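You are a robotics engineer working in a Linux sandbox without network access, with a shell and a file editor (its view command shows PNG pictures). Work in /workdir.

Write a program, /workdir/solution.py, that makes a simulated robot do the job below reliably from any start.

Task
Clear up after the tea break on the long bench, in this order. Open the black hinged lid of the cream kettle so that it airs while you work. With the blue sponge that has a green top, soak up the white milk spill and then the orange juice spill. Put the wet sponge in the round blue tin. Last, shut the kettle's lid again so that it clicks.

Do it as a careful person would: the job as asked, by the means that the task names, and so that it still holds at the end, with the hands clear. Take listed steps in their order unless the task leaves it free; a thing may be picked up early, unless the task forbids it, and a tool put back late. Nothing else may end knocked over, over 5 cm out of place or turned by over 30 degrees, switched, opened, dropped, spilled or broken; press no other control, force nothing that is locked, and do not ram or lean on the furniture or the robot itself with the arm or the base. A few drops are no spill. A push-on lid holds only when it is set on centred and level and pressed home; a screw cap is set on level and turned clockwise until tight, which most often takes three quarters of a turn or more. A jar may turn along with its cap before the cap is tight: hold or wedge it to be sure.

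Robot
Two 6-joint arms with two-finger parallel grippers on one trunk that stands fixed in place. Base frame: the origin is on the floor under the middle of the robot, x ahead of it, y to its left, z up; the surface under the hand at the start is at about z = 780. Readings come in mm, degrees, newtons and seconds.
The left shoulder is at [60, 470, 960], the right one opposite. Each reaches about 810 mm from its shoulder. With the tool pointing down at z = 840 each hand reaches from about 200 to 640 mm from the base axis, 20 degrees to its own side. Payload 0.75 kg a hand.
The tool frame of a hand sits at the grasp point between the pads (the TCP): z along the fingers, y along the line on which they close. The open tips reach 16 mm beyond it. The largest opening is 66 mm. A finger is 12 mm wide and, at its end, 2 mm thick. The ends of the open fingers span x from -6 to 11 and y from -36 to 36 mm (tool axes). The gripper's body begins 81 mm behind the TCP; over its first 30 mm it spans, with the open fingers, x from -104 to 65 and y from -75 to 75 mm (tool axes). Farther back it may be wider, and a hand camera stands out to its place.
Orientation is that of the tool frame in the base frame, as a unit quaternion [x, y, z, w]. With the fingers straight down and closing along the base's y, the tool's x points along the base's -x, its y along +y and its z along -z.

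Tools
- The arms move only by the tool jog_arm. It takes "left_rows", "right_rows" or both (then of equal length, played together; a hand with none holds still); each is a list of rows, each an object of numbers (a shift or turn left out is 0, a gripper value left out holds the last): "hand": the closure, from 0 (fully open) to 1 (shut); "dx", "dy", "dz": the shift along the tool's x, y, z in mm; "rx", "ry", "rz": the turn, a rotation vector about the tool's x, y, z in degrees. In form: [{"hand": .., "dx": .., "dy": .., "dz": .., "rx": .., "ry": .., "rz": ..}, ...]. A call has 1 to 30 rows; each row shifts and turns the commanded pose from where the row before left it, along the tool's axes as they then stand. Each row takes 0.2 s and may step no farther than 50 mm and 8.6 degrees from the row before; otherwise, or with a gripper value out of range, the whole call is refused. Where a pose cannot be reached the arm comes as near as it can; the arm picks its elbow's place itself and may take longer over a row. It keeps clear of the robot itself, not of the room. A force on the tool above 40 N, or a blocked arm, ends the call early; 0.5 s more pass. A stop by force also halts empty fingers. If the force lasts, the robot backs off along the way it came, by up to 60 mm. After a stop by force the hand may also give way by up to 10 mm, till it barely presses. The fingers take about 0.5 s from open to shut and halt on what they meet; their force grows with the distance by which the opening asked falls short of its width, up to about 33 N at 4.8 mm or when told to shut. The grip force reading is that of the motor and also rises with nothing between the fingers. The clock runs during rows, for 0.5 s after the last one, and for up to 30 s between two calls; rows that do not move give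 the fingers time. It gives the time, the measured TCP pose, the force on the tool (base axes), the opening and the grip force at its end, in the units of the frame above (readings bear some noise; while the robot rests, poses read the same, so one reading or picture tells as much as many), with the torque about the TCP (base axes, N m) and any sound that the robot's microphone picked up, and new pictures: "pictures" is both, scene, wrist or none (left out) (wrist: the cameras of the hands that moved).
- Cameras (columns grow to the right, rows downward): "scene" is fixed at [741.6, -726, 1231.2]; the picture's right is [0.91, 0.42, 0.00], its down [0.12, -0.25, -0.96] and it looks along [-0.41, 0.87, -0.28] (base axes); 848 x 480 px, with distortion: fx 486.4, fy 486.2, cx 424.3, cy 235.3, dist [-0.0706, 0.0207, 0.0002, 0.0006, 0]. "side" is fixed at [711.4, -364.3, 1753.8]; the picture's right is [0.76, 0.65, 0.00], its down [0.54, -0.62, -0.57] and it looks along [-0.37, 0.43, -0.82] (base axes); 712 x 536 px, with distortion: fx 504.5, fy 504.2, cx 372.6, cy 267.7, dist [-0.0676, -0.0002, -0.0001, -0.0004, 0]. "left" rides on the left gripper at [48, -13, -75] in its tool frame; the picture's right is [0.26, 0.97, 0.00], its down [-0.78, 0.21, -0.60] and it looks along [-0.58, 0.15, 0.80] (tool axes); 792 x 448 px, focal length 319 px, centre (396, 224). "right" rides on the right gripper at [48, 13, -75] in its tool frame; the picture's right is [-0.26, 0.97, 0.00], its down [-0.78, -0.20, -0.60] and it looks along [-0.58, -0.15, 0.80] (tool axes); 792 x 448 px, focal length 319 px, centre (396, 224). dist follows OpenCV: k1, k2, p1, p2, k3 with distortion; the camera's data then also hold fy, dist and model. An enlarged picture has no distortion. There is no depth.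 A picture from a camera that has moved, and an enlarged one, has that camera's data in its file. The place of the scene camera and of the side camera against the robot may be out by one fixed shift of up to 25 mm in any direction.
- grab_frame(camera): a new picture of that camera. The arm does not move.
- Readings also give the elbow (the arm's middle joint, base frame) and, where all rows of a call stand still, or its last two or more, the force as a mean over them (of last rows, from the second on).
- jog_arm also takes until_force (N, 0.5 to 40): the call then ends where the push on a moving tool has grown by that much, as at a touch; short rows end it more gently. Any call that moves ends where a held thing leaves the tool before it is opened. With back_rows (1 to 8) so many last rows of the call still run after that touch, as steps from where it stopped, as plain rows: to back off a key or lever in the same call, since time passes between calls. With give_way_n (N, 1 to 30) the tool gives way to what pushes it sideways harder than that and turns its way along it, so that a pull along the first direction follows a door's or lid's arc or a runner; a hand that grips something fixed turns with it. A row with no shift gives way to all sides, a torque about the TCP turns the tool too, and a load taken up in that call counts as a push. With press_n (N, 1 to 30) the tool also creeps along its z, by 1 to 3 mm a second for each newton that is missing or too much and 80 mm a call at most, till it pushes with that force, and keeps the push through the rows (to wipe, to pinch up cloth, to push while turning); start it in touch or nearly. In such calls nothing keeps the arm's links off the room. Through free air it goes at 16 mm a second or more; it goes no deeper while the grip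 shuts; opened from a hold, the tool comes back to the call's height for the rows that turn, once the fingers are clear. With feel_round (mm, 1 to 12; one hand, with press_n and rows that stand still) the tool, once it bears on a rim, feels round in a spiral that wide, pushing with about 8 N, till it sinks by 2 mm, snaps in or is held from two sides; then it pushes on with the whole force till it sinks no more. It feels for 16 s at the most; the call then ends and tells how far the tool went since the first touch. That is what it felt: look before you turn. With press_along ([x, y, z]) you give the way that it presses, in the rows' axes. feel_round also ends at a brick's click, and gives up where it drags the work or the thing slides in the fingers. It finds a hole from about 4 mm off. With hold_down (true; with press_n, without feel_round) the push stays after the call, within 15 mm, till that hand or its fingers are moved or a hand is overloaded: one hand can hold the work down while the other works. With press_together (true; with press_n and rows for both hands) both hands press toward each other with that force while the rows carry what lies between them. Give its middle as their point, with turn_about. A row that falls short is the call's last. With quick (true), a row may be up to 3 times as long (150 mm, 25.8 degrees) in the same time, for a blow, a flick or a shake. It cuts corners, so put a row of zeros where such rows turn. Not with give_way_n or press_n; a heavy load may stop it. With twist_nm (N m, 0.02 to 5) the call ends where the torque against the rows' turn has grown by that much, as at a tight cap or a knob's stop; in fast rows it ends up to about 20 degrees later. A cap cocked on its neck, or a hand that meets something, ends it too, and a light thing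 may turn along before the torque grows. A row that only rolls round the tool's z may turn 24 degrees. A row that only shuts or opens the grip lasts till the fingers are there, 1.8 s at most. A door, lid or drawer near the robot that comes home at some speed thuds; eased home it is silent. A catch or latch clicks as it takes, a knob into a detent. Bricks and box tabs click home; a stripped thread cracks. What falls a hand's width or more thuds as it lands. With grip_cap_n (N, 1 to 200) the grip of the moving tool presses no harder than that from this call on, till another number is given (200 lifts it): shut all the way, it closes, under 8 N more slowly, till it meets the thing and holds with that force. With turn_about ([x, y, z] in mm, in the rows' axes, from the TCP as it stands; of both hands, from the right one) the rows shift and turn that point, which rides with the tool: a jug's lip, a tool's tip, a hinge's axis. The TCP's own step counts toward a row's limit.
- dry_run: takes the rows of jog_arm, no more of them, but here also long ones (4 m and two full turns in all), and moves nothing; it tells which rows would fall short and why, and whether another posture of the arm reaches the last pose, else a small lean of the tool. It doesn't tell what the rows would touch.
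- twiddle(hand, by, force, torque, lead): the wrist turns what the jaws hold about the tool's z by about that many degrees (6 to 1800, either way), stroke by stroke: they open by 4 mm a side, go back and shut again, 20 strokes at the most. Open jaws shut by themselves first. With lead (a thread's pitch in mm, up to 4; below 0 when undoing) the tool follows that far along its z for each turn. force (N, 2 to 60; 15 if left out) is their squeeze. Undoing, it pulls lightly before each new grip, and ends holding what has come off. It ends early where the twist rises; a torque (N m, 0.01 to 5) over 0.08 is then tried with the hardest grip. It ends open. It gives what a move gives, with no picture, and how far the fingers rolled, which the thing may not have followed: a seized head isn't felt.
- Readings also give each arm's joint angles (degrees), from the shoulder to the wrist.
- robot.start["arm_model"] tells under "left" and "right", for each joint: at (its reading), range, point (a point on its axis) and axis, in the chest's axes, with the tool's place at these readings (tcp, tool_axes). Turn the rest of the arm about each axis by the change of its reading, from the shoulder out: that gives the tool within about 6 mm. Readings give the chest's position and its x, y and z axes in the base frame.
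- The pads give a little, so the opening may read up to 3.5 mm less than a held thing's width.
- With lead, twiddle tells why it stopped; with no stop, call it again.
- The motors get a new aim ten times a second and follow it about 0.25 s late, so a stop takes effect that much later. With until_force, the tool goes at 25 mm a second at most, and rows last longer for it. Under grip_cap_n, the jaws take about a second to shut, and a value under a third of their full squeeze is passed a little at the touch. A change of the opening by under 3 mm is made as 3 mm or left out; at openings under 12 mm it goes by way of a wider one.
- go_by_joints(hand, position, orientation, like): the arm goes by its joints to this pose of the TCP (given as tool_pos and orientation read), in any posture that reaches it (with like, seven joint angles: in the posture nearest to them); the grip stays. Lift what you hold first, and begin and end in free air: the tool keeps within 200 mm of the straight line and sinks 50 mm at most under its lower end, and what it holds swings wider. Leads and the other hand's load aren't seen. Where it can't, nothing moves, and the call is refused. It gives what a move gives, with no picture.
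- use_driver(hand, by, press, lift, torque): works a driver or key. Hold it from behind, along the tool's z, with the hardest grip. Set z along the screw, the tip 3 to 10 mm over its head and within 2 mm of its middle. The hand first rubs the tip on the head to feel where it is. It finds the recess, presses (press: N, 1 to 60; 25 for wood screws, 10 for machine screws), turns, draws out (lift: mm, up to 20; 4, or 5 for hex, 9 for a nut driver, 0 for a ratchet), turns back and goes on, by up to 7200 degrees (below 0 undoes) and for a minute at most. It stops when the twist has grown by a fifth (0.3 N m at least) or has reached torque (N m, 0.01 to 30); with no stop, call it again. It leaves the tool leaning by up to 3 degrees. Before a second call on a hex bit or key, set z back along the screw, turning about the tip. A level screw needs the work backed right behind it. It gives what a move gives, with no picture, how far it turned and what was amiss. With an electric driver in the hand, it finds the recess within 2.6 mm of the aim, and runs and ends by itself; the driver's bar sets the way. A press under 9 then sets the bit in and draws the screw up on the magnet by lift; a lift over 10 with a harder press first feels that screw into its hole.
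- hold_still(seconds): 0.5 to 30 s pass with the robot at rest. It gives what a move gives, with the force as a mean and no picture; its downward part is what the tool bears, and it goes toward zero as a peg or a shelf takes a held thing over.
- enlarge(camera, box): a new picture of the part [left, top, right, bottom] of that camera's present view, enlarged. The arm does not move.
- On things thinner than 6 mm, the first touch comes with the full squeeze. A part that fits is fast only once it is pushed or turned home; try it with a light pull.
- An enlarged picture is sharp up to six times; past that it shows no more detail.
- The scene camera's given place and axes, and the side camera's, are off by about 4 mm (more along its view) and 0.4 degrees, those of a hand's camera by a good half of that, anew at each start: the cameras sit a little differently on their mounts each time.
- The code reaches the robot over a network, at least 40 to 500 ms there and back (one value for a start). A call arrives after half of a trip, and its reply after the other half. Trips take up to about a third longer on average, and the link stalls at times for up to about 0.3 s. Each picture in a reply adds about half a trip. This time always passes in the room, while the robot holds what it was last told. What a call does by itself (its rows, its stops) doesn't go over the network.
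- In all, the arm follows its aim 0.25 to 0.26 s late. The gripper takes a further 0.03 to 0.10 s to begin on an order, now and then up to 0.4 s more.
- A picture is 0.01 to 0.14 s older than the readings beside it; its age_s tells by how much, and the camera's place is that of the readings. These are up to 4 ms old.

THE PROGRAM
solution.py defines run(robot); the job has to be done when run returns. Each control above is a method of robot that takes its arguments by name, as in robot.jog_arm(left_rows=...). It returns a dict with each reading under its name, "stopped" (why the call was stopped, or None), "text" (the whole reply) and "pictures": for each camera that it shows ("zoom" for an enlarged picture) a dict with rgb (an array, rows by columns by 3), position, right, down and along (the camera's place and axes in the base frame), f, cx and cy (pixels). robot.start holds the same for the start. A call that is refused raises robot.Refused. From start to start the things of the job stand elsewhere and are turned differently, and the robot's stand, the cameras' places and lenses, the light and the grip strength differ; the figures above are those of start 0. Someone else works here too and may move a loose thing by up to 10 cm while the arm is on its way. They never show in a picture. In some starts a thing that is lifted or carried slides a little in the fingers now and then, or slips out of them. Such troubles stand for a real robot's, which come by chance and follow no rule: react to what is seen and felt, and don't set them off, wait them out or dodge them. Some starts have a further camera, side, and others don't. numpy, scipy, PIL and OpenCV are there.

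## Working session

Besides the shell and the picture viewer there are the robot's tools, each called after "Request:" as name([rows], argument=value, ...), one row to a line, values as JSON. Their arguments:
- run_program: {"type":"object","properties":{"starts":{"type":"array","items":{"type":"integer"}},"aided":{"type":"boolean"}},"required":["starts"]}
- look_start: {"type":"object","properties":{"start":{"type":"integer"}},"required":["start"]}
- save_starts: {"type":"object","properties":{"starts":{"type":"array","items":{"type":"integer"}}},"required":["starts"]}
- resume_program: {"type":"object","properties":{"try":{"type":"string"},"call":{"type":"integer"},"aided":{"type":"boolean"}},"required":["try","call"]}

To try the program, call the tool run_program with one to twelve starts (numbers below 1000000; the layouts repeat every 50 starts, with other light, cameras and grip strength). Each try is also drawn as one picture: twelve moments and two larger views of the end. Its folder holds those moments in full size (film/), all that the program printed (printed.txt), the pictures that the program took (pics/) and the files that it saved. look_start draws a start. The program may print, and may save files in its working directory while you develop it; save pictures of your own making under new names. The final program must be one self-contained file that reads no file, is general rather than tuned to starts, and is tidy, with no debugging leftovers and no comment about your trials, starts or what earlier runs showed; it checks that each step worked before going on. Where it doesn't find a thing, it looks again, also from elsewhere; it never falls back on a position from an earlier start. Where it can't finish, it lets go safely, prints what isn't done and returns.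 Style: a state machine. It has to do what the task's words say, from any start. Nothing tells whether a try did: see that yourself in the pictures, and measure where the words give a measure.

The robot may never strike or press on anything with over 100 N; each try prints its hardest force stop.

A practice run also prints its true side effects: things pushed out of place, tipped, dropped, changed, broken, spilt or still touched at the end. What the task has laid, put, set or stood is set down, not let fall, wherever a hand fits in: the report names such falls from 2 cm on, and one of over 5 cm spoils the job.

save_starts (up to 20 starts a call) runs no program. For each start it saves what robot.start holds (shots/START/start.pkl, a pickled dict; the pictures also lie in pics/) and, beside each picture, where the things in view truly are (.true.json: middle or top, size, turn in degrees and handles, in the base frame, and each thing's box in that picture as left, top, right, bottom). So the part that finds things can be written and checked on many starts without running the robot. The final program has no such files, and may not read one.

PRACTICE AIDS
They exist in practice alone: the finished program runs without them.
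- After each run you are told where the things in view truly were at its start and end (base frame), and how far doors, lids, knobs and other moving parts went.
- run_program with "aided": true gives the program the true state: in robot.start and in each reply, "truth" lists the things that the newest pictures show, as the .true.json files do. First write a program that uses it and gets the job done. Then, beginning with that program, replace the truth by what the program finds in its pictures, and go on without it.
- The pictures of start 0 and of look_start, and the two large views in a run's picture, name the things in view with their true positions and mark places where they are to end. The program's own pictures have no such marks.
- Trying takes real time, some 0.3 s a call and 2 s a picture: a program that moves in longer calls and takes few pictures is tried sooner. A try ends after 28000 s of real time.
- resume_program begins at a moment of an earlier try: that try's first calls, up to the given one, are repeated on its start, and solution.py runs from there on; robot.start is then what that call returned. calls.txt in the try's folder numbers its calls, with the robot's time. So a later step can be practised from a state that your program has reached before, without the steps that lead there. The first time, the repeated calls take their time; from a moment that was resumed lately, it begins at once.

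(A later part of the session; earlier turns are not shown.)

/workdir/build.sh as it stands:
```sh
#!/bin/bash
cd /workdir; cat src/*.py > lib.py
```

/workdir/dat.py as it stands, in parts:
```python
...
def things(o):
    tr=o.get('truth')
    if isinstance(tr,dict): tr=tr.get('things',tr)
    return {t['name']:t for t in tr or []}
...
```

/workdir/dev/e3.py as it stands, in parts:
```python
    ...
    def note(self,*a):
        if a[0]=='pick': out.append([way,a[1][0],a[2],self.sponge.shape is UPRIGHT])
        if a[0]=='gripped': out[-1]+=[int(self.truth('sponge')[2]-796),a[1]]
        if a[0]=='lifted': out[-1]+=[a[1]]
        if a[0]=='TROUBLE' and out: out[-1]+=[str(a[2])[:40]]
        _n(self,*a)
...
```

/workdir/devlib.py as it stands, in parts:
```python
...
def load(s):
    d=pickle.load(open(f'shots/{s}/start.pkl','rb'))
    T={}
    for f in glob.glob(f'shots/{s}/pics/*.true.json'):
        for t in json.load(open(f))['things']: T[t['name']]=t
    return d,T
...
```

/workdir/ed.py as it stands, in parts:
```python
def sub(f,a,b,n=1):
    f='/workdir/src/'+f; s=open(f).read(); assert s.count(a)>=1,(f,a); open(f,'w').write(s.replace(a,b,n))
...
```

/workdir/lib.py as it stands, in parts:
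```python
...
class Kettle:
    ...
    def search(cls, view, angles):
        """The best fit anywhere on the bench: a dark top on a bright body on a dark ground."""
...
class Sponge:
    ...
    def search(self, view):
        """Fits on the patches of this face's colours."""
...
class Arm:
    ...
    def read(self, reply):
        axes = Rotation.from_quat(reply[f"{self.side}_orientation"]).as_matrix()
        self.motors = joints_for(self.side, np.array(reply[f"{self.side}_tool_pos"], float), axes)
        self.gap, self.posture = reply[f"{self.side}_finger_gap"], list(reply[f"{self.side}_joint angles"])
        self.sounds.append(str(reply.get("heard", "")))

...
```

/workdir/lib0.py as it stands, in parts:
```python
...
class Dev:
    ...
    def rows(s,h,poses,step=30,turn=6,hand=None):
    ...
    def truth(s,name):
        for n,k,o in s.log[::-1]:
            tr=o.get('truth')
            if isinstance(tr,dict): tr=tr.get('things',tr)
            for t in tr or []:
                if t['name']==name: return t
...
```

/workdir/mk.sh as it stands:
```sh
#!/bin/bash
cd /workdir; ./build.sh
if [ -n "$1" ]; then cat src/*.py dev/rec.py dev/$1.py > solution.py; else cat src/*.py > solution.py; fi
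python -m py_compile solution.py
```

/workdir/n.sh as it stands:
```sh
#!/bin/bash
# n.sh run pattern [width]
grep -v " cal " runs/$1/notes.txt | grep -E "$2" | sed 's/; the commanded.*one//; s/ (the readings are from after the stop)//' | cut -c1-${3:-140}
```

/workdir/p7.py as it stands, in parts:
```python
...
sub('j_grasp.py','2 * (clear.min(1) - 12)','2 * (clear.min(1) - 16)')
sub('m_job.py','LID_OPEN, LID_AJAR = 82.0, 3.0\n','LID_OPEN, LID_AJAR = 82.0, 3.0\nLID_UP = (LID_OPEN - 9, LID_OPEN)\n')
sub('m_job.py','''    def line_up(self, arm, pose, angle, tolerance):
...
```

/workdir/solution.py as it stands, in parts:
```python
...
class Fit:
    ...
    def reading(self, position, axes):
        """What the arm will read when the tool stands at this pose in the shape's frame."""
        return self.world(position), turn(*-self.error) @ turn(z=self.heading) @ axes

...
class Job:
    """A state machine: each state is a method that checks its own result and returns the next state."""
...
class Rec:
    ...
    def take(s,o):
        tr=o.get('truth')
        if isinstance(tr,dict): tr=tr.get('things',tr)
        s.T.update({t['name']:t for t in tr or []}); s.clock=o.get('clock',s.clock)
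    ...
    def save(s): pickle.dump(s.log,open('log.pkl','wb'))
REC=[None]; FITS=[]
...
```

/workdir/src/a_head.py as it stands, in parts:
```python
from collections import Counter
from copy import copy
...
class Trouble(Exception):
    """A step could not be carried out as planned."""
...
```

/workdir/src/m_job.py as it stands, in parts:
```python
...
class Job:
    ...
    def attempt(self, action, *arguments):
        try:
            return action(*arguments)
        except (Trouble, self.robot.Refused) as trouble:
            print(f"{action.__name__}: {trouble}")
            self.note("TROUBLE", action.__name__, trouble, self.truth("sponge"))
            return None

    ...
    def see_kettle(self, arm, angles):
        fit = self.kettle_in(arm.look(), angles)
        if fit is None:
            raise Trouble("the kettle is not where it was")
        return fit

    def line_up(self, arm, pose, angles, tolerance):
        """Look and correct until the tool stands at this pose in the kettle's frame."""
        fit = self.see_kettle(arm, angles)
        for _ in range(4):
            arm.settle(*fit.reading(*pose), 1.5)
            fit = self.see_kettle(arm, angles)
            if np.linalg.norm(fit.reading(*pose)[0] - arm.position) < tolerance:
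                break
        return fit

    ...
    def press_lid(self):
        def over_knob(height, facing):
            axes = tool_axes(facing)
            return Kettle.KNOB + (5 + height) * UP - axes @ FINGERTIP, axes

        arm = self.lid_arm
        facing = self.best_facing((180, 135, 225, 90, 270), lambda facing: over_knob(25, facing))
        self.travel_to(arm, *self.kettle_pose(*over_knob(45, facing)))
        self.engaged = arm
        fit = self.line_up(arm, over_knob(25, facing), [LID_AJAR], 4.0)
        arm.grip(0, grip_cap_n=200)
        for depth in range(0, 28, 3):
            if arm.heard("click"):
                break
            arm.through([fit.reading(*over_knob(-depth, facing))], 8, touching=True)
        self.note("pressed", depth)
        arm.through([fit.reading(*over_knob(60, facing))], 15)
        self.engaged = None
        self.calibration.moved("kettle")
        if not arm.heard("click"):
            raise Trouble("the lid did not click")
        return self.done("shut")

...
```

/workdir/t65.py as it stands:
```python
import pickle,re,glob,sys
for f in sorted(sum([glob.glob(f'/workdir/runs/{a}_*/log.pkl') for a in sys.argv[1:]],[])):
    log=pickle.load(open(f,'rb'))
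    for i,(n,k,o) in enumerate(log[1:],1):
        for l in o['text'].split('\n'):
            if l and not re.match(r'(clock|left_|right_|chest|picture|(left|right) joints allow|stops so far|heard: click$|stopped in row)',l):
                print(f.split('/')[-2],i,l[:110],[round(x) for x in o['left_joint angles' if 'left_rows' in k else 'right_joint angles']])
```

```bash
cd /workdir; for d in runs/03[2-9]_start* runs/04[0-2]_start*; do [ -f $d/notes.txt ] || continue; g=$(grep -c ' lifted ' $d/notes.txt); o=$(grep -c ' over ' $d/notes.txt); if [ $((g-o)) -gt 1 ]; then echo "$d lifted $g over $o"; fi; done; cat runs/04[0-2]_*/printed.txt | sort | uniq -c; grep -h ' cal ' runs/04[0-2]_*/notes.txt | awk '$6>5' | head
```

```text
runs/032_start10 lifted 3 over 1
runs/032_start16 lifted 2 over 0
runs/032_start6 lifted 3 over 1
runs/033_start18 lifted 9 over 0
runs/033_start25 lifted 9 over 0
runs/033_start3 lifted 9 over 0
runs/033_start31 lifted 9 over 0
runs/033_start34 lifted 6 over 0
runs/033_start9 lifted 9 over 0
runs/034_start18 lifted 24 over 0
runs/034_start25 lifted 24 over 0
runs/034_start3 lifted 24 over 0
runs/034_start9 lifted 24 over 0
runs/035_start64 lifted 3 over 1
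     24 All done.
      1 Not done: soak up the milk; soak up the juice; put the sponge in the tin; shut the kettle's lid
     17 pick_sponge: neither hand gets at the sponge
      1 pick_sponge: the left arm does not reach that far
      1 put_away: the left arm stopped in row 5 (left hand): the force on the tool passed its limit at 40 N (the readings are from after the stop); the commanded pose is now the measured one
      1 recover: the left arm stopped in row 4 (left hand): the force on the tool passed its limit at 40 N (the readings are from after the stop); the commanded pose is now the measured one
[35] 87s cal kettle r 6.02 [-16.3 14.4] 
[3] 12s cal kettle r 6.53 [8.3 -3.7] 
```

```bash
cd /workdir; cat > dev/d3.py <<'E'
# fault injection: wrong beliefs about where things stand, and a sponge lost on the way
INJ=np.random.default_rng(0)
def misplace(job,name,delta):
    cal=job.calibration; idx=cal.latest.get(name); delta=np.r_[delta,0]
    if idx is not None:
        for s in cal.sightings:
            if s[0]==idx: s[4][:2]+=delta[:2]
        cal.places[idx]=cal.places[idx]+np.r_[delta[:2],0]
    if name=='kettle': job.room.kettle[:3]+=delta
    if name=='tin': job.room.tin=job.room.tin+delta
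    if name=='sponge': job.sponge.state[:3]+=delta; job.room.sponge=job.sponge.origin
    job.note('INJECT',name,delta)
def rnd(lo=40,hi=100):
    a=INJ.uniform(0,6.283); return INJ.uniform(lo,hi)*np.array([np.cos(a),np.sin(a)])
def once(method,fn):
    orig=getattr(Job,method)
    def w(self):
        if not self.__dict__.get('did_'+method): self.__dict__['did_'+method]=1; fn(self)
        return orig(self)
    w.__name__=method; setattr(Job,method,w)
once('pry_catch',lambda j: misplace(j,'kettle',rnd()))
once('pick_sponge',lambda j: misplace(j,'sponge',np.abs(rnd())*[1,INJ.choice([-1,1])]))
once('put_away',lambda j: misplace(j,'tin',-np.abs(rnd(30,70))*[1,INJ.choice([-1,1])]))
class Rec2(Rec):
    carries=0
    def jog_arm(s,**k):
        side='left' if 'left_rows' in k else 'right'; rows=k[side+'_rows']; job=s.__dict__.get('job')
        drop=False
        if job and job.arms[side].load and job.engaged is None and len(rows)>5:
            s.carries+=1; drop=s.carries==s.when
        if drop:
            k={side+'_rows':rows[:INJ.integers(2,min(len(rows),24))]+[{'hand':0.}]*3+[{'hand':1.}]*2}
        o=s.r.jog_arm(**k); s.log.append(('jog_arm',k,o)); s.take(o)
        if drop: o=dict(o,stopped='stopped: the held thing left the tool'); job.note('INJECT drop',o[side+'_tool_pos'],job.truth('sponge'))
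        return o
def run(robot):
    global INJ
    INJ=np.random.default_rng(int(robot.start['pictures']['left']['rgb'].sum()))
    r=REC[0]=Rec2(robot); r.when=INJ.integers(1,6); r.job=Job(r)
    try: r.job.run()
    finally: r.save()
E
./mk.sh d3; cp solution.py sol_043.py
```

```text
(no output)
```

Request:
run_program(starts=[253,257,251,255,260,262], aided=true)

```text
start 253: the program ran to its end; ended at 527 s after 173 calls; force stops 0; side effects: none; picture: runs/043_start253/film.png
truly, at the start (base frame, mm): kettle lid middle [330.0, -304.0, 979.0], turned to -0.0 degrees (shut 0.0, open 82.0); sponge middle [288.0, 104.0, 796.0]; biscuit tin middle [590.0, -89.0, 822.0], turned -6.0 degrees; kettle middle [330.0, -332.0, 878.0], turned -90.0 degrees; old television middle [623.0, 590.0, 1272.0], turned -90.0 degrees; kettle switch middle [233.0, -356.0, 802.0], turned to -0.0 degrees (shut 0.0, open 14.0); yellow pot middle [350.0, -490.0, 830.0], turned 180.0 degrees
truly, at the end (base frame, mm): kettle lid middle [331.0, -305.0, 979.0], turned to -0.0 degrees (shut 0.0, open 82.0); sponge middle [596.0, -92.0, 800.0]; biscuit tin middle [590.0, -89.0, 822.0], turned -6.0 degrees; old television middle [623.0, 590.0, 1272.0], turned -90.0 degrees; yellow pot middle [350.0, -490.0, 830.0], turned 180.0 degrees; kettle middle [331.0, -333.0, 878.0], turned -89.0 degrees; kettle switch middle [235.0, -358.0, 802.0], turned to 0.0 degrees (shut 0.0, open 14.0)
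truly, parts that move: kettle lid turns from 0 (shut) to 82 (open) degrees: -0 at the start, -0 to 81.9 on the way, -0 at the end; kettle switch turns from 0 (shut) to 14 (open) degrees: -0 at the start, -0 to -0 on the way, 0 at the end
hand_over: the left arm stopped: the held thing left the tool
All done.

start 257: the program ran to its end; ended at 467 s after 140 calls; force stops 0; side effects: none; picture: runs/043_start257/film.png
truly, at the start (base frame, mm): kettle lid middle [331.0, -153.0, 979.0], turned to -0.0 degrees (shut 0.0, open 82.0); sponge middle [246.0, 297.0, 796.0]; biscuit tin middle [575.0, -21.0, 822.0], turned 125.0 degrees; kettle middle [330.0, -181.0, 878.0], turned -90.0 degrees; kettle switch middle [233.0, -205.0, 802.0], turned to -0.0 degrees (shut 0.0, open 14.0); yellow pot middle [350.0, -340.0, 830.0], turned -180.0 degrees
truly, at the end (base frame, mm): kettle lid middle [330.0, -155.0, 979.0], turned to -0.0 degrees (shut 0.0, open 82.0); sponge middle [601.0, -48.0, 800.0]; biscuit tin middle [575.0, -21.0, 822.0], turned 125.0 degrees; yellow pot middle [350.0, -340.0, 830.0], turned -180.0 degrees; old television middle [622.0, 740.0, 1272.0], turned -90.0 degrees
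truly, parts that move: kettle lid turns from 0 (shut) to 82 (open) degrees: -0 at the start, -0 to 82 on the way, -0 at the end; kettle switch turns from 0 (shut) to 14 (open) degrees: -0 at the start, -0 to -0 on the way, 0 at the end
pry_catch: the right arm does not reach that far
put_away: the left arm stopped: the held thing left the tool
All done.

start 251: the program ran to its end; ended at 479 s after 159 calls; force stops 2, the hardest at 40 N; side effects: sponge was let fall 3 cm into its place; picture: runs/043_start251/film.png
truly, at the start (base frame, mm): kettle lid middle [330.0, -254.0, 979.0], turned to -0.0 degrees (shut 0.0, open 82.0); sponge middle [310.0, 282.0, 796.0]; biscuit tin middle [577.0, -79.0, 822.0], turned 175.0 degrees; kettle middle [330.0, -282.0, 878.0], turned -90.0 degrees; kettle switch middle [233.0, -306.0, 802.0], turned to -0.0 degrees (shut 0.0, open 14.0); yellow pot middle [350.0, -440.0, 830.0], turned 180.0 degrees
truly, at the end (base frame, mm): kettle lid middle [332.0, -253.0, 979.0], turned to -0.0 degrees (shut 0.0, open 82.0); sponge middle [576.0, -113.0, 800.0]; biscuit tin middle [566.0, -82.0, 822.0], turned 175.0 degrees; yellow pot middle [350.0, -440.0, 830.0], turned 180.0 degrees; old television middle [623.0, 640.0, 1272.0], turned -90.0 degrees; kettle middle [332.0, -281.0, 878.0], turned -89.0 degrees; kettle switch middle [236.0, -307.0, 802.0], turned to 0.0 degrees (shut 0.0, open 14.0)
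truly, parts that move: kettle lid turns from 0 (shut) to 82 (open) degrees: -0 at the start, -0 to 82 on the way, -0 at the end; kettle switch turns from 0 (shut) to 14 (open) degrees: -0 at the start, -0 to -0 on the way, 0 at the end
pry_catch: the kettle is not where it was
wipe: the left arm stopped: the held thing left the tool
put_away: the hand does not get down into the tin
All done.

start 255: the program ran to its end; ended at 429 s after 142 calls; force stops 0; side effects: sponge was let fall 2 cm into its place; picture: runs/043_start255/film.png
truly, at the start (base frame, mm): kettle lid middle [330.0, -154.0, 979.0], turned to -0.0 degrees (shut 0.0, open 82.0); sponge middle [301.0, 214.0, 796.0]; biscuit tin middle [575.0, -58.0, 822.0], turned -117.0 degrees; kettle middle [330.0, -182.0, 878.0], turned -90.0 degrees; kettle switch middle [233.0, -206.0, 802.0], turned to -0.0 degrees (shut 0.0, open 14.0); yellow pot middle [350.0, -340.0, 830.0], turned 180.0 degrees
truly, at the end (base frame, mm): kettle lid middle [330.0, -153.0, 979.0], turned to -0.0 degrees (shut 0.0, open 82.0); sponge middle [573.0, -78.0, 800.0]; biscuit tin middle [575.0, -58.0, 822.0], turned -117.0 degrees; yellow pot middle [350.0, -340.0, 830.0], turned 180.0 degrees; old television middle [623.0, 740.0, 1272.0], turned -90.0 degrees
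truly, parts that move: kettle lid turns from 0 (shut) to 82 (open) degrees: -0 at the start, -0 to 82 on the way, -0 at the end; kettle switch turns from 0 (shut) to 14 (open) degrees: -0 at the start, -0 to -0 on the way, 0 at the end
pry_catch: the right arm does not reach that far
pick_sponge: the sponge is not where it was
wipe: the left arm stopped: the held thing left the tool
All done.

start 260: the program ran to its end; ended at 533 s after 167 calls; force stops 0; side effects: none; picture: runs/043_start260/film.png
truly, at the start (base frame, mm): kettle lid middle [330.0, -304.0, 979.0], turned to -0.0 degrees (shut 0.0, open 82.0); sponge middle [300.0, 70.0, 796.0]; biscuit tin middle [597.0, -167.0, 822.0], turned 22.0 degrees; kettle middle [330.0, -332.0, 878.0], turned -90.0 degrees; old television middle [623.0, 590.0, 1272.0], turned -90.0 degrees; kettle switch middle [233.0, -356.0, 802.0], turned to -0.0 degrees (shut 0.0, open 14.0); yellow pot middle [350.0, -490.0, 830.0], turned 180.0 degrees
truly, at the end (base frame, mm): kettle lid middle [332.0, -304.0, 979.0], turned to -0.0 degrees (shut 0.0, open 82.0); sponge middle [604.0, -175.0, 800.0]; biscuit tin middle [597.0, -167.0, 822.0], turned 22.0 degrees; old television middle [623.0, 590.0, 1272.0], turned -90.0 degrees; yellow pot middle [350.0, -490.0, 830.0], turned 180.0 degrees; kettle middle [331.0, -332.0, 878.0], turned -90.0 degrees; kettle switch middle [235.0, -357.0, 802.0], turned to 0.0 degrees (shut 0.0, open 14.0)
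truly, parts that move: kettle lid turns from 0 (shut) to 82 (open) degrees: -0 at the start, -0 to 81.9 on the way, -0 at the end; kettle switch turns from 0 (shut) to 14 (open) degrees: -0 at the start, -0 to -0 on the way, 0 at the end
wipe: the left arm stopped: the held thing left the tool
All done.

start 262: the program ran to its end; ended at 504 s after 178 calls; force stops 0; side effects: none; picture: runs/043_start262/film.png
truly, at the start (base frame, mm): kettle lid middle [330.0, -254.0, 979.0], turned to -0.0 degrees (shut 0.0, open 82.0); sponge middle [315.0, 270.0, 796.0]; biscuit tin middle [543.0, -211.0, 822.0], turned 87.0 degrees; kettle middle [330.0, -282.0, 878.0], turned -90.0 degrees; old television middle [623.0, 640.0, 1272.0], turned -90.0 degrees; kettle switch middle [233.0, -306.0, 802.0], turned to -0.0 degrees (shut 0.0, open 14.0); yellow pot middle [350.0, -440.0, 830.0], turned 180.0 degrees
truly, at the end (base frame, mm): kettle lid middle [333.0, -252.0, 979.0], turned to -0.0 degrees (shut 0.0, open 82.0); sponge middle [539.0, -208.0, 800.0]; biscuit tin middle [543.0, -211.0, 822.0], turned 87.0 degrees; yellow pot middle [350.0, -440.0, 830.0], turned 180.0 degrees; old television middle [623.0, 640.0, 1272.0], turned -90.0 degrees; kettle middle [332.0, -280.0, 878.0], turned -91.0 degrees; kettle switch middle [235.0, -302.0, 802.0], turned to 0.0 degrees (shut 0.0, open 14.0)
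truly, parts that move: kettle lid turns from 0 (shut) to 82 (open) degrees: -0 at the start, -0 to 81.8 on the way, -0 at the end; kettle switch turns from 0 (shut) to 14 (open) degrees: -0 at the start, -0 to -0 on the way, 0 at the end
pry_catch: the kettle is not where it was
pick_sponge: the sponge is not where it was
wipe: the left arm stopped: the held thing left the tool
All done.
```

```bash
cd /workdir; ./n.sh 043_start251 'INJ|TROU|tin \[|low|drawn off|cal tin|pick|over' 200; python t65.py 043; for s in 253 257 255 260 262; do ./n.sh 043_start$s 'INJECT|TROU' 110; done
```

```text
[0] 0s INJECT kettle [20.6 -82 0 ] | lid -0.00 [0 0 0] 0
[3] 9s TROUBLE pry_catch the kettle is not where it was [310 282 796] 
[45] 122s INJECT sponge [10.2 -60.7 0 ] 
[45] 122s pick left 15 311.10 -1 34.84 
[48] 140s pick left 15 309.89 -1 29.74 
[69] 216s INJECT drop [384.5, 115.9, 836.0] [402 146 798] 
[69] 216s TROUBLE wipe the left arm stopped: the held thing left the tool [402 146 798] 
[73] 226s pick left 0 232.62 1 40.00 
[94] 290s INJECT tin [-18.9 45.1 0 ] 
[94] 290s tin [550.4 -29.3 780 ] [577 -79 822] 14.86 [-48.2 62 35.1 9.6 55.8 159.1] 
[98] 307s tin [567.4 -76 780 ] [577 -79 822] 9.76 [-48.6 64.8 36.2 9.2 33.4 165.4] 
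[106] 332s low 9.44 [564.8 -82 780 ] miss [3.8 -2 10.9] aim [3.7 -2.5 63.8] [-12 -13 64] 
[107] 335s TROUBLE put_away the hand does not get down into the tin [568 -102 950] 
[109] 338s tin [564.8 -82 780 ] [576 -79 822] 9.54 [-48.7 64.9 36.7 7.3 31.6 168.4] 
[120] 361s low 9.54 [564 -83.3 780 ] miss [1.3 -0.4 9.3] aim [0.5 -0.5 61.7] [-13 -12 62] 
[128] 373s drawn off [576 -113 800] [566 -82 822] 
[143] 441s lowered | lid 6.40 [2 1 0] 1
043_start251 72 heard: thud [46, 0, 0, 67, 10, 91, 155]
043_start251 121 left hand out of reach, approached as far as the arm can: row 1 (row 1: the arm is stretched; short by 0.0 mm  [48, 64, 0, 35, -4, 32, -170]
[0] 0s INJECT kettle [45.4 30.4 0 ] | lid -0.00 [0 0 0] 0
[41] 90s INJECT sponge [21 -37.5 0 ] 
[73] 222s INJECT drop [356.8, 69.3, 835.1] [346 75 796] 
[73] 222s TROUBLE hand_over the left arm stopped: the held thing left the tool [346 75 796] 
[120] 390s INJECT tin [-61 27.9 0 ] 
[0] 0s INJECT kettle [79.4 23.2 0 ] | lid -0.00 [0 0 0] 0
[0] 0s TROUBLE pry_catch the right arm does not reach that far [246 297 796] 
[37] 103s INJECT sponge [69 -4.8 0 ] 
[75] 253s INJECT tin [-49 -2.8 0 ] 
[76] 266s INJECT drop [351.2, 200.1, 876.7] [358 213 796] 
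[76] 266s TROUBLE put_away the left arm stopped: the held thing left the tool [358 213 796] 
[0] 0s INJECT kettle [80.2 28.8 0 ] | lid -0.00 [0 0 0] 0
[0] 0s TROUBLE pry_catch the right arm does not reach that far [301 214 796] 
[40] 104s INJECT sponge [41.9 -54.2 0 ] 
[43] 115s TROUBLE pick_sponge the sponge is not where it was [301 214 796] 
[68] 206s INJECT drop [319.1, 260.8, 867.2] [309 274 796] 
[68] 206s TROUBLE wipe the left arm stopped: the held thing left the tool [309 274 796] 
[96] 282s INJECT tin [-40.5 -27 0 ] 
[4] 18s INJECT kettle [-54.7 62.6 0 ] | lid -0.00 [0 0 0] 0
[37] 107s INJECT sponge [58.8 39.4 0 ] 
[67] 222s INJECT drop [300.6, 188.7, 892.7] [302 187 796] 
[67] 222s TROUBLE wipe the left arm stopped: the held thing left the tool [302 187 796] 
[123] 404s INJECT tin [-50 45 0] 
[0] 0s INJECT kettle [7.5 -70.3 0 ] | lid -0.00 [0 0 0] 0
[3] 8s TROUBLE pry_catch the kettle is not where it was [315 270 796] 
[49] 106s INJECT sponge [67.1 -4.1 0 ] 
[52] 120s TROUBLE pick_sponge the sponge is not where it was [315 270 796] 
[77] 201s INJECT drop [355.4, 140.6, 841.6] [352 155 796] 
[77] 201s TROUBLE wipe the left arm stopped: the held thing left the tool [352 155 796] 
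[129] 368s INJECT tin [-61.1 28 0 ] 
```

```bash
cd /workdir; grep -h levered runs/03[2-9]*/notes.txt runs/04*/notes.txt | awk '{print $4}' | sort -n | uniq -c | tr '\n' ';'; echo; grep -h ' pressed ' runs/03[2-9]*/notes.txt runs/04*/notes.txt | awk '{print $4}' | sort -n | uniq -c | tr '\n' ';'; echo; grep -h ' trial ' runs/03[5-9]*/notes.txt runs/04*/notes.txt | awk '{printf "%.2f\n", $4-$5}' | sort -n | head -8 | tr '\n' ' '; echo; grep -h ' drawn \[' runs/03[5-9]*/notes.txt runs/04*/notes.txt | sed 's/.*drawn \[//' | awk '{print $1}' | sort -n | head -8 | tr '\n' ' '; echo; grep -h ' residue ' runs/03[5-9]*/notes.txt runs/04*/notes.txt | awk '{print $4,$5}' | sort -n | uniq -c | tr '\n' ';'; echo;  grep -h ' lifted ' runs/03[5-9]*/notes.txt runs/04*/notes.txt | awk '{printf "%d\n", $4}' | sort -n | uniq -c | tr '\n' ';'; echo; cat src/g_tin.py
```

```text
     33 3;     34 6;     11 9;
      1 3;     11 6;     42 9;     13 12;      3 15;      2 18;
0.04 0.07 0.10 0.11 0.11 0.12 0.12 0.13 
52.8 53.3 53.6 53.7 53.7 53.9 54 54.2 
    102 0 0;      2 0 25.80;      2 0 45.20;      4 0 48.00;      2 0 49.60;      2 0 49.80;      2 0 51.70;      2 0 52.40;      2 0 52.50;      1 1 0;      1 4 0;      2 6 0;      1 26 0;      1 27 0;      1 31 0;      1 50 0;      1 51 0;      1 105 0;      1 138 52.50;      1 146 0;      1 304 52.90;      1 1085 48.80;
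      1 24;      1 25;      2 40;      1 41;      2 44;      3 45;      8 46;      5 47;     21 48;     20 49;     18 50;     15 51;     13 52;      3 53;      2 54;


# ---------------------------------------------------------------- the tin

class Tin:
    PERIOD, SHEEN = 1e-3, 0.0
    RADIUS, HEIGHT, FLOOR = 97.5, 85.0, 4.0

    @staticmethod
    def posed(points, moving, angle):
        return points

    @classmethod
    def edges(cls, fit):
        rim = ring(cls.RADIUS, cls.HEIGHT, 90)
        points, normals = fit.outline(rings([(cls.RADIUS, 1), (cls.RADIUS, cls.HEIGHT)], 120), 4.0)
        wall = points[:, 2] < cls.HEIGHT - 8
        return joined([(rim, fit.curve(rim, rim * [0.01, 0.01, 0]), np.zeros(3), False),
                       (points[wall], normals[wall], BLUE_EDGE, False)])

    @classmethod
    def balls(cls, place):
        centres = np.vstack([rings([(70, 25), (70, 60)], 16), rings([(30, 60)], 5)])
        return place + centres, np.full(len(centres), 33.0)

    @classmethod
    def search(cls, view):
        """The best fit anywhere on the bench: a blue wall round an inside that is not blue."""
        wall = np.vstack([arc(cls.RADIUS, z, 55, 7) for z in (15, 45, 72)])
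        around = np.vstack([arc(cls.RADIUS + 14, 0, 80, 9), ring(cls.RADIUS - 14, cls.HEIGHT, 14)])
        places = bench_grid(6.0)
        scores = view.likeness(places, [(wall, view.blue), (around, ~view.blue)])
        return best_fit(view, cls, np.vstack([scattered([*places[i], 0, 0, 0, 0], 5) for i in peaks(places, scores, 60, 2)]))

    @classmethod
    def holds_sponge(cls, fit):
        """Whether the sponge's colours show through the tin's mouth."""
        x, y = np.meshgrid(*[np.arange(-cls.RADIUS, cls.RADIUS, 2.0)] * 2)
        mouth = np.stack([x, y, np.full(x.shape, cls.HEIGHT)], -1)[np.hypot(x, y) < cls.RADIUS - 12]
        view, uv = fit.view, fit.pixels(mouth)
        red, _, blue = view.at(view.rgb + 8, uv).T
        coloured = view.at(view.green, uv) | (blue / red > 1.45 * np.median(blue / red))
        return (coloured & view.shows(uv)).sum() > 120


# ---------------------------------------------------------------- spills and the cabinet

def spills_in(view, name):
    """Patches of this liquid's colour that have even, bare bench round them: their points, and whether all of them shows."""
    red, _, blue = np.moveaxis(view.rgb, -1, 0)
    white = (red < 1.2 * blue) & (blue < 1.3 * red)
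    colours = [view.orange] if name == "juice" else [white & (view.grey > times * view.gloom) for times in (2, 3)]
    for colour in colours:
        for patch in blobs(cv2.morphologyEx((colour & ~view.hidden).astype(np.uint8), cv2.MORPH_OPEN, np.ones((3, 3))), 150):
            points = view.on_level(patch, BENCH)
            middle, sides, _ = cv2.minAreaRect(points[:, :2].astype(np.float32))
            if not (on_bench(np.array(middle)) and 20 < min(sides) and max(sides) < 150):
                continue
            hull = points[cv2.convexHull(points[:, :2].astype(np.float32), returnPoints=False)[:, 0]]
            outward = unit(hull - [*middle, BENCH])
            whole = view.shows(view.pixels(hull + 5 * outward)).all()
            around = view.pixels(hull + 14 * outward)
            around = around[view.shows(around)]
            if len(around) < 3 or whole and min(sides) < max(35, max(sides) / 2.2):
                continue
            dim, light = np.percentile(view.at(view.grey, around), [10, 90])
            if light < 1.6 * dim and (name == "juice" or np.median(view.at(view.grey, patch)) > 1.5 * light):
                yield points, whole


def liquid_left(view, name, spill):
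    """Points in and round a wiped spill where the liquid still shows."""
    x, y = np.meshgrid(*[np.arange(-120, 121, 2.0)] * 2)
    cells = np.stack([x, y, 0 * x], -1).reshape(-1, 3) + spill.mean(0)
    hull = cv2.convexHull(spill[:, :2].astype(np.float32))
    outside = -np.array([cv2.pointPolygonTest(hull, cell, True) for cell in cells[:, :2].tolist()])
    uv = view.pixels(cells)
    shown, grey = view.shows(uv), view.at(view.grey, uv)
    if shown[outside < 8].mean() < 0.98:
        raise Trouble(f"the place of the {name} is not in view")
    wet = view.at(view.orange, uv) if name == "juice" else grey > 1.55 * np.median(grey[shown & (outside < 45)])
    return cells[shown & wet & (outside < 22)]


def cabinet_corner(view):
    """Where the foot of the black cabinet's front meets its near end; None unless the view shows both edges."""
    x, y = np.meshgrid(np.arange(view.eye()[0] + 30, 700, 5.0), np.arange(-50, 750, 5.0))
    corners = np.c_[x.ravel(), y.ravel(), np.full(x.size, BENCH)]
    tone = np.where(view.hidden | view.bright | view.green | view.blue | view.orange, np.nan, np.log(view.grey + 6))

    def darkening(along, outward, inward):
        line = corners[:, None] + np.outer(np.arange(8, 130, 12), along)
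        drops = np.hstack([view.at(tone, view.pixels(line + by * outward)) - view.at(tone, view.pixels(line + by * inward))
                           for by in (3, 8)])
        return np.nansum(np.clip(drops, -0.7, 0.7), 1) / np.maximum(np.isfinite(drops).sum(1), 12)

    edges = []
    for heading in (-7, 0, 7):
        ahead, left, _ = turn(z=heading).T
        edges.append([darkening(left, -ahead, UP), np.maximum(darkening(UP, -left, left), darkening(ahead, -left, UP))])
    edges = np.hstack(edges)
    best = (edges.min(0) + 0.3 * edges.sum(0)).argmax()
    return corners[best % len(corners)] if edges[:, best].min() > 0.32 else None
```

```bash
cd /workdir; python - <<'E'
import glob,re,pickle,numpy as np
for f in sorted(glob.glob('runs/03[5-9]*/notes.txt')+glob.glob('runs/04*/notes.txt')):
    m=re.search(r'\[(\d+)\] \d+s pressed (\d+)',open(f).read())
    if m and int(m[2])>=12:
        log=pickle.load(open(f.replace('notes.txt','log.pkl'),'rb')); i=int(m[1]); n=int(m[2])//3
        print(f[5:-10],m[2],[(round(log[k][2]['right_tool_pos'][2]),round(log[k][2]['right_force'][2])) for k in range(i-n+1,i+1)])
E
```

```text
035_start50 12 [(1027, 6), (1024, 14), (1024, 14), (1022, 21)]
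035_start51 12 [(1028, 6), (1025, 9), (1023, 11), (1022, 19)]
035_start66 12 [(1026, 10), (1025, 12), (1024, 14), (1023, 19)]
035_start71 12 [(1025, 8), (1024, 8), (1024, 12), (1021, 16)]
035_start78 15 [(1029, 7), (1028, 9), (1028, 11), (1028, 10), (1025, 13)]
035_start88 12 [(1027, 8), (1026, 16), (1024, 18), (1023, 22)]
036_start50 12 [(1025, 9), (1024, 14), (1024, 15), (1022, 21)]
038_start121 15 [(1025, 7), (1024, 10), (1024, 13), (1024, 15), (1021, 16)]
038_start128 18 [(1030, 6), (1029, 8), (1028, 10), (1028, 12), (1026, 16), (1025, 18)]
038_start133 12 [(1025, 10), (1024, 14), (1022, 14), (1021, 18)]
042_start209 15 [(1029, 6), (1028, 6), (1027, 13), (1027, 15), (1024, 14)]
042_start225 12 [(1026, 4), (1026, 14), (1024, 16), (1023, 24)]
042_start226 12 [(1026, 6), (1025, 9), (1025, 12), (1022, 9)]
043_start253 12 [(1030, 5), (1028, 4), (1027, 15), (1025, 17)]
043_start255 12 [(1024, 9), (1023, 14), (1022, 16), (1021, 23)]
```

```bash
cd /workdir; cat > p9.py <<'E'
from ed import *
sub('a_head.py','from collections import Counter','''"""Clear up after the tea break: air the kettle, soak up the milk and the juice, put the sponge away, shut the kettle.

Things are found in the hand cameras' pictures by fitting their known shapes to edges, and the same fits calibrate the
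arms. Moves are planned in joint space round balls that stand for the arms and the things. The class Job at the end
is the state machine that does the work. Lengths are in millimetres and angles in degrees.
"""
from collections import Counter''')
sub('g_tin.py','''class Tin:
    PERIOD''','''class Tin:
    """Axis at the origin; as it is round, every heading is the same."""
    PERIOD''')
sub('m_job.py','''        fit = self.see_kettle(arm, angles)
        for _ in range(4):
''','''        fit = self.see_kettle(arm, angles)
        if np.linalg.norm(fit.reading(*pose)[0] - arm.position) > 65:
            raise Trouble("the kettle has been moved")
        for _ in range(4):
''')
sub('m_job.py','for depth in range(0, 28, 3):','for depth in range(0, 34 if self.visits[self.press_lid] == 1 else 46, 3):')
sub('m_job.py','except (Trouble, self.robot.Refused) as trouble:','except (Trouble, self.robot.Refused, np.linalg.LinAlgError) as trouble:')
E
PYTHONPATH=. python p9.py; cat > mk.sh <<'E'
#!/bin/bash
cd /workdir; ./build.sh
if [ -n "$1" ]; then cat src/*.py dev/rec.py dev/$1.py > solution.py
else cat src/*.py | grep -v '^ *self\.note(' | grep -v 'globals().get("REC")' > solution.py; fi
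python -m py_compile solution.py
E
./mk.sh; grep -n 'note\|truth\|REC\|held()' solution.py; awk 'length>130{print FILENAME": "FNR": "length}' solution.py; wc solution.py; ./mk.sh d2; cp solution.py sol_044.py
```

```text
1512:        """Look at these points from the bench's front, and note the cabinet's corner if that shows it."""
1587:        """Whether a hand has the sponge; if it has lost it, that is noted."""
solution.py: 107: 131
solution.py: 976: 134
solution.py: 1134: 136
solution.py: 1139: 134
solution.py: 1394: 132
solution.py: 1727: 134
 1797 10561 91425 solution.py
```

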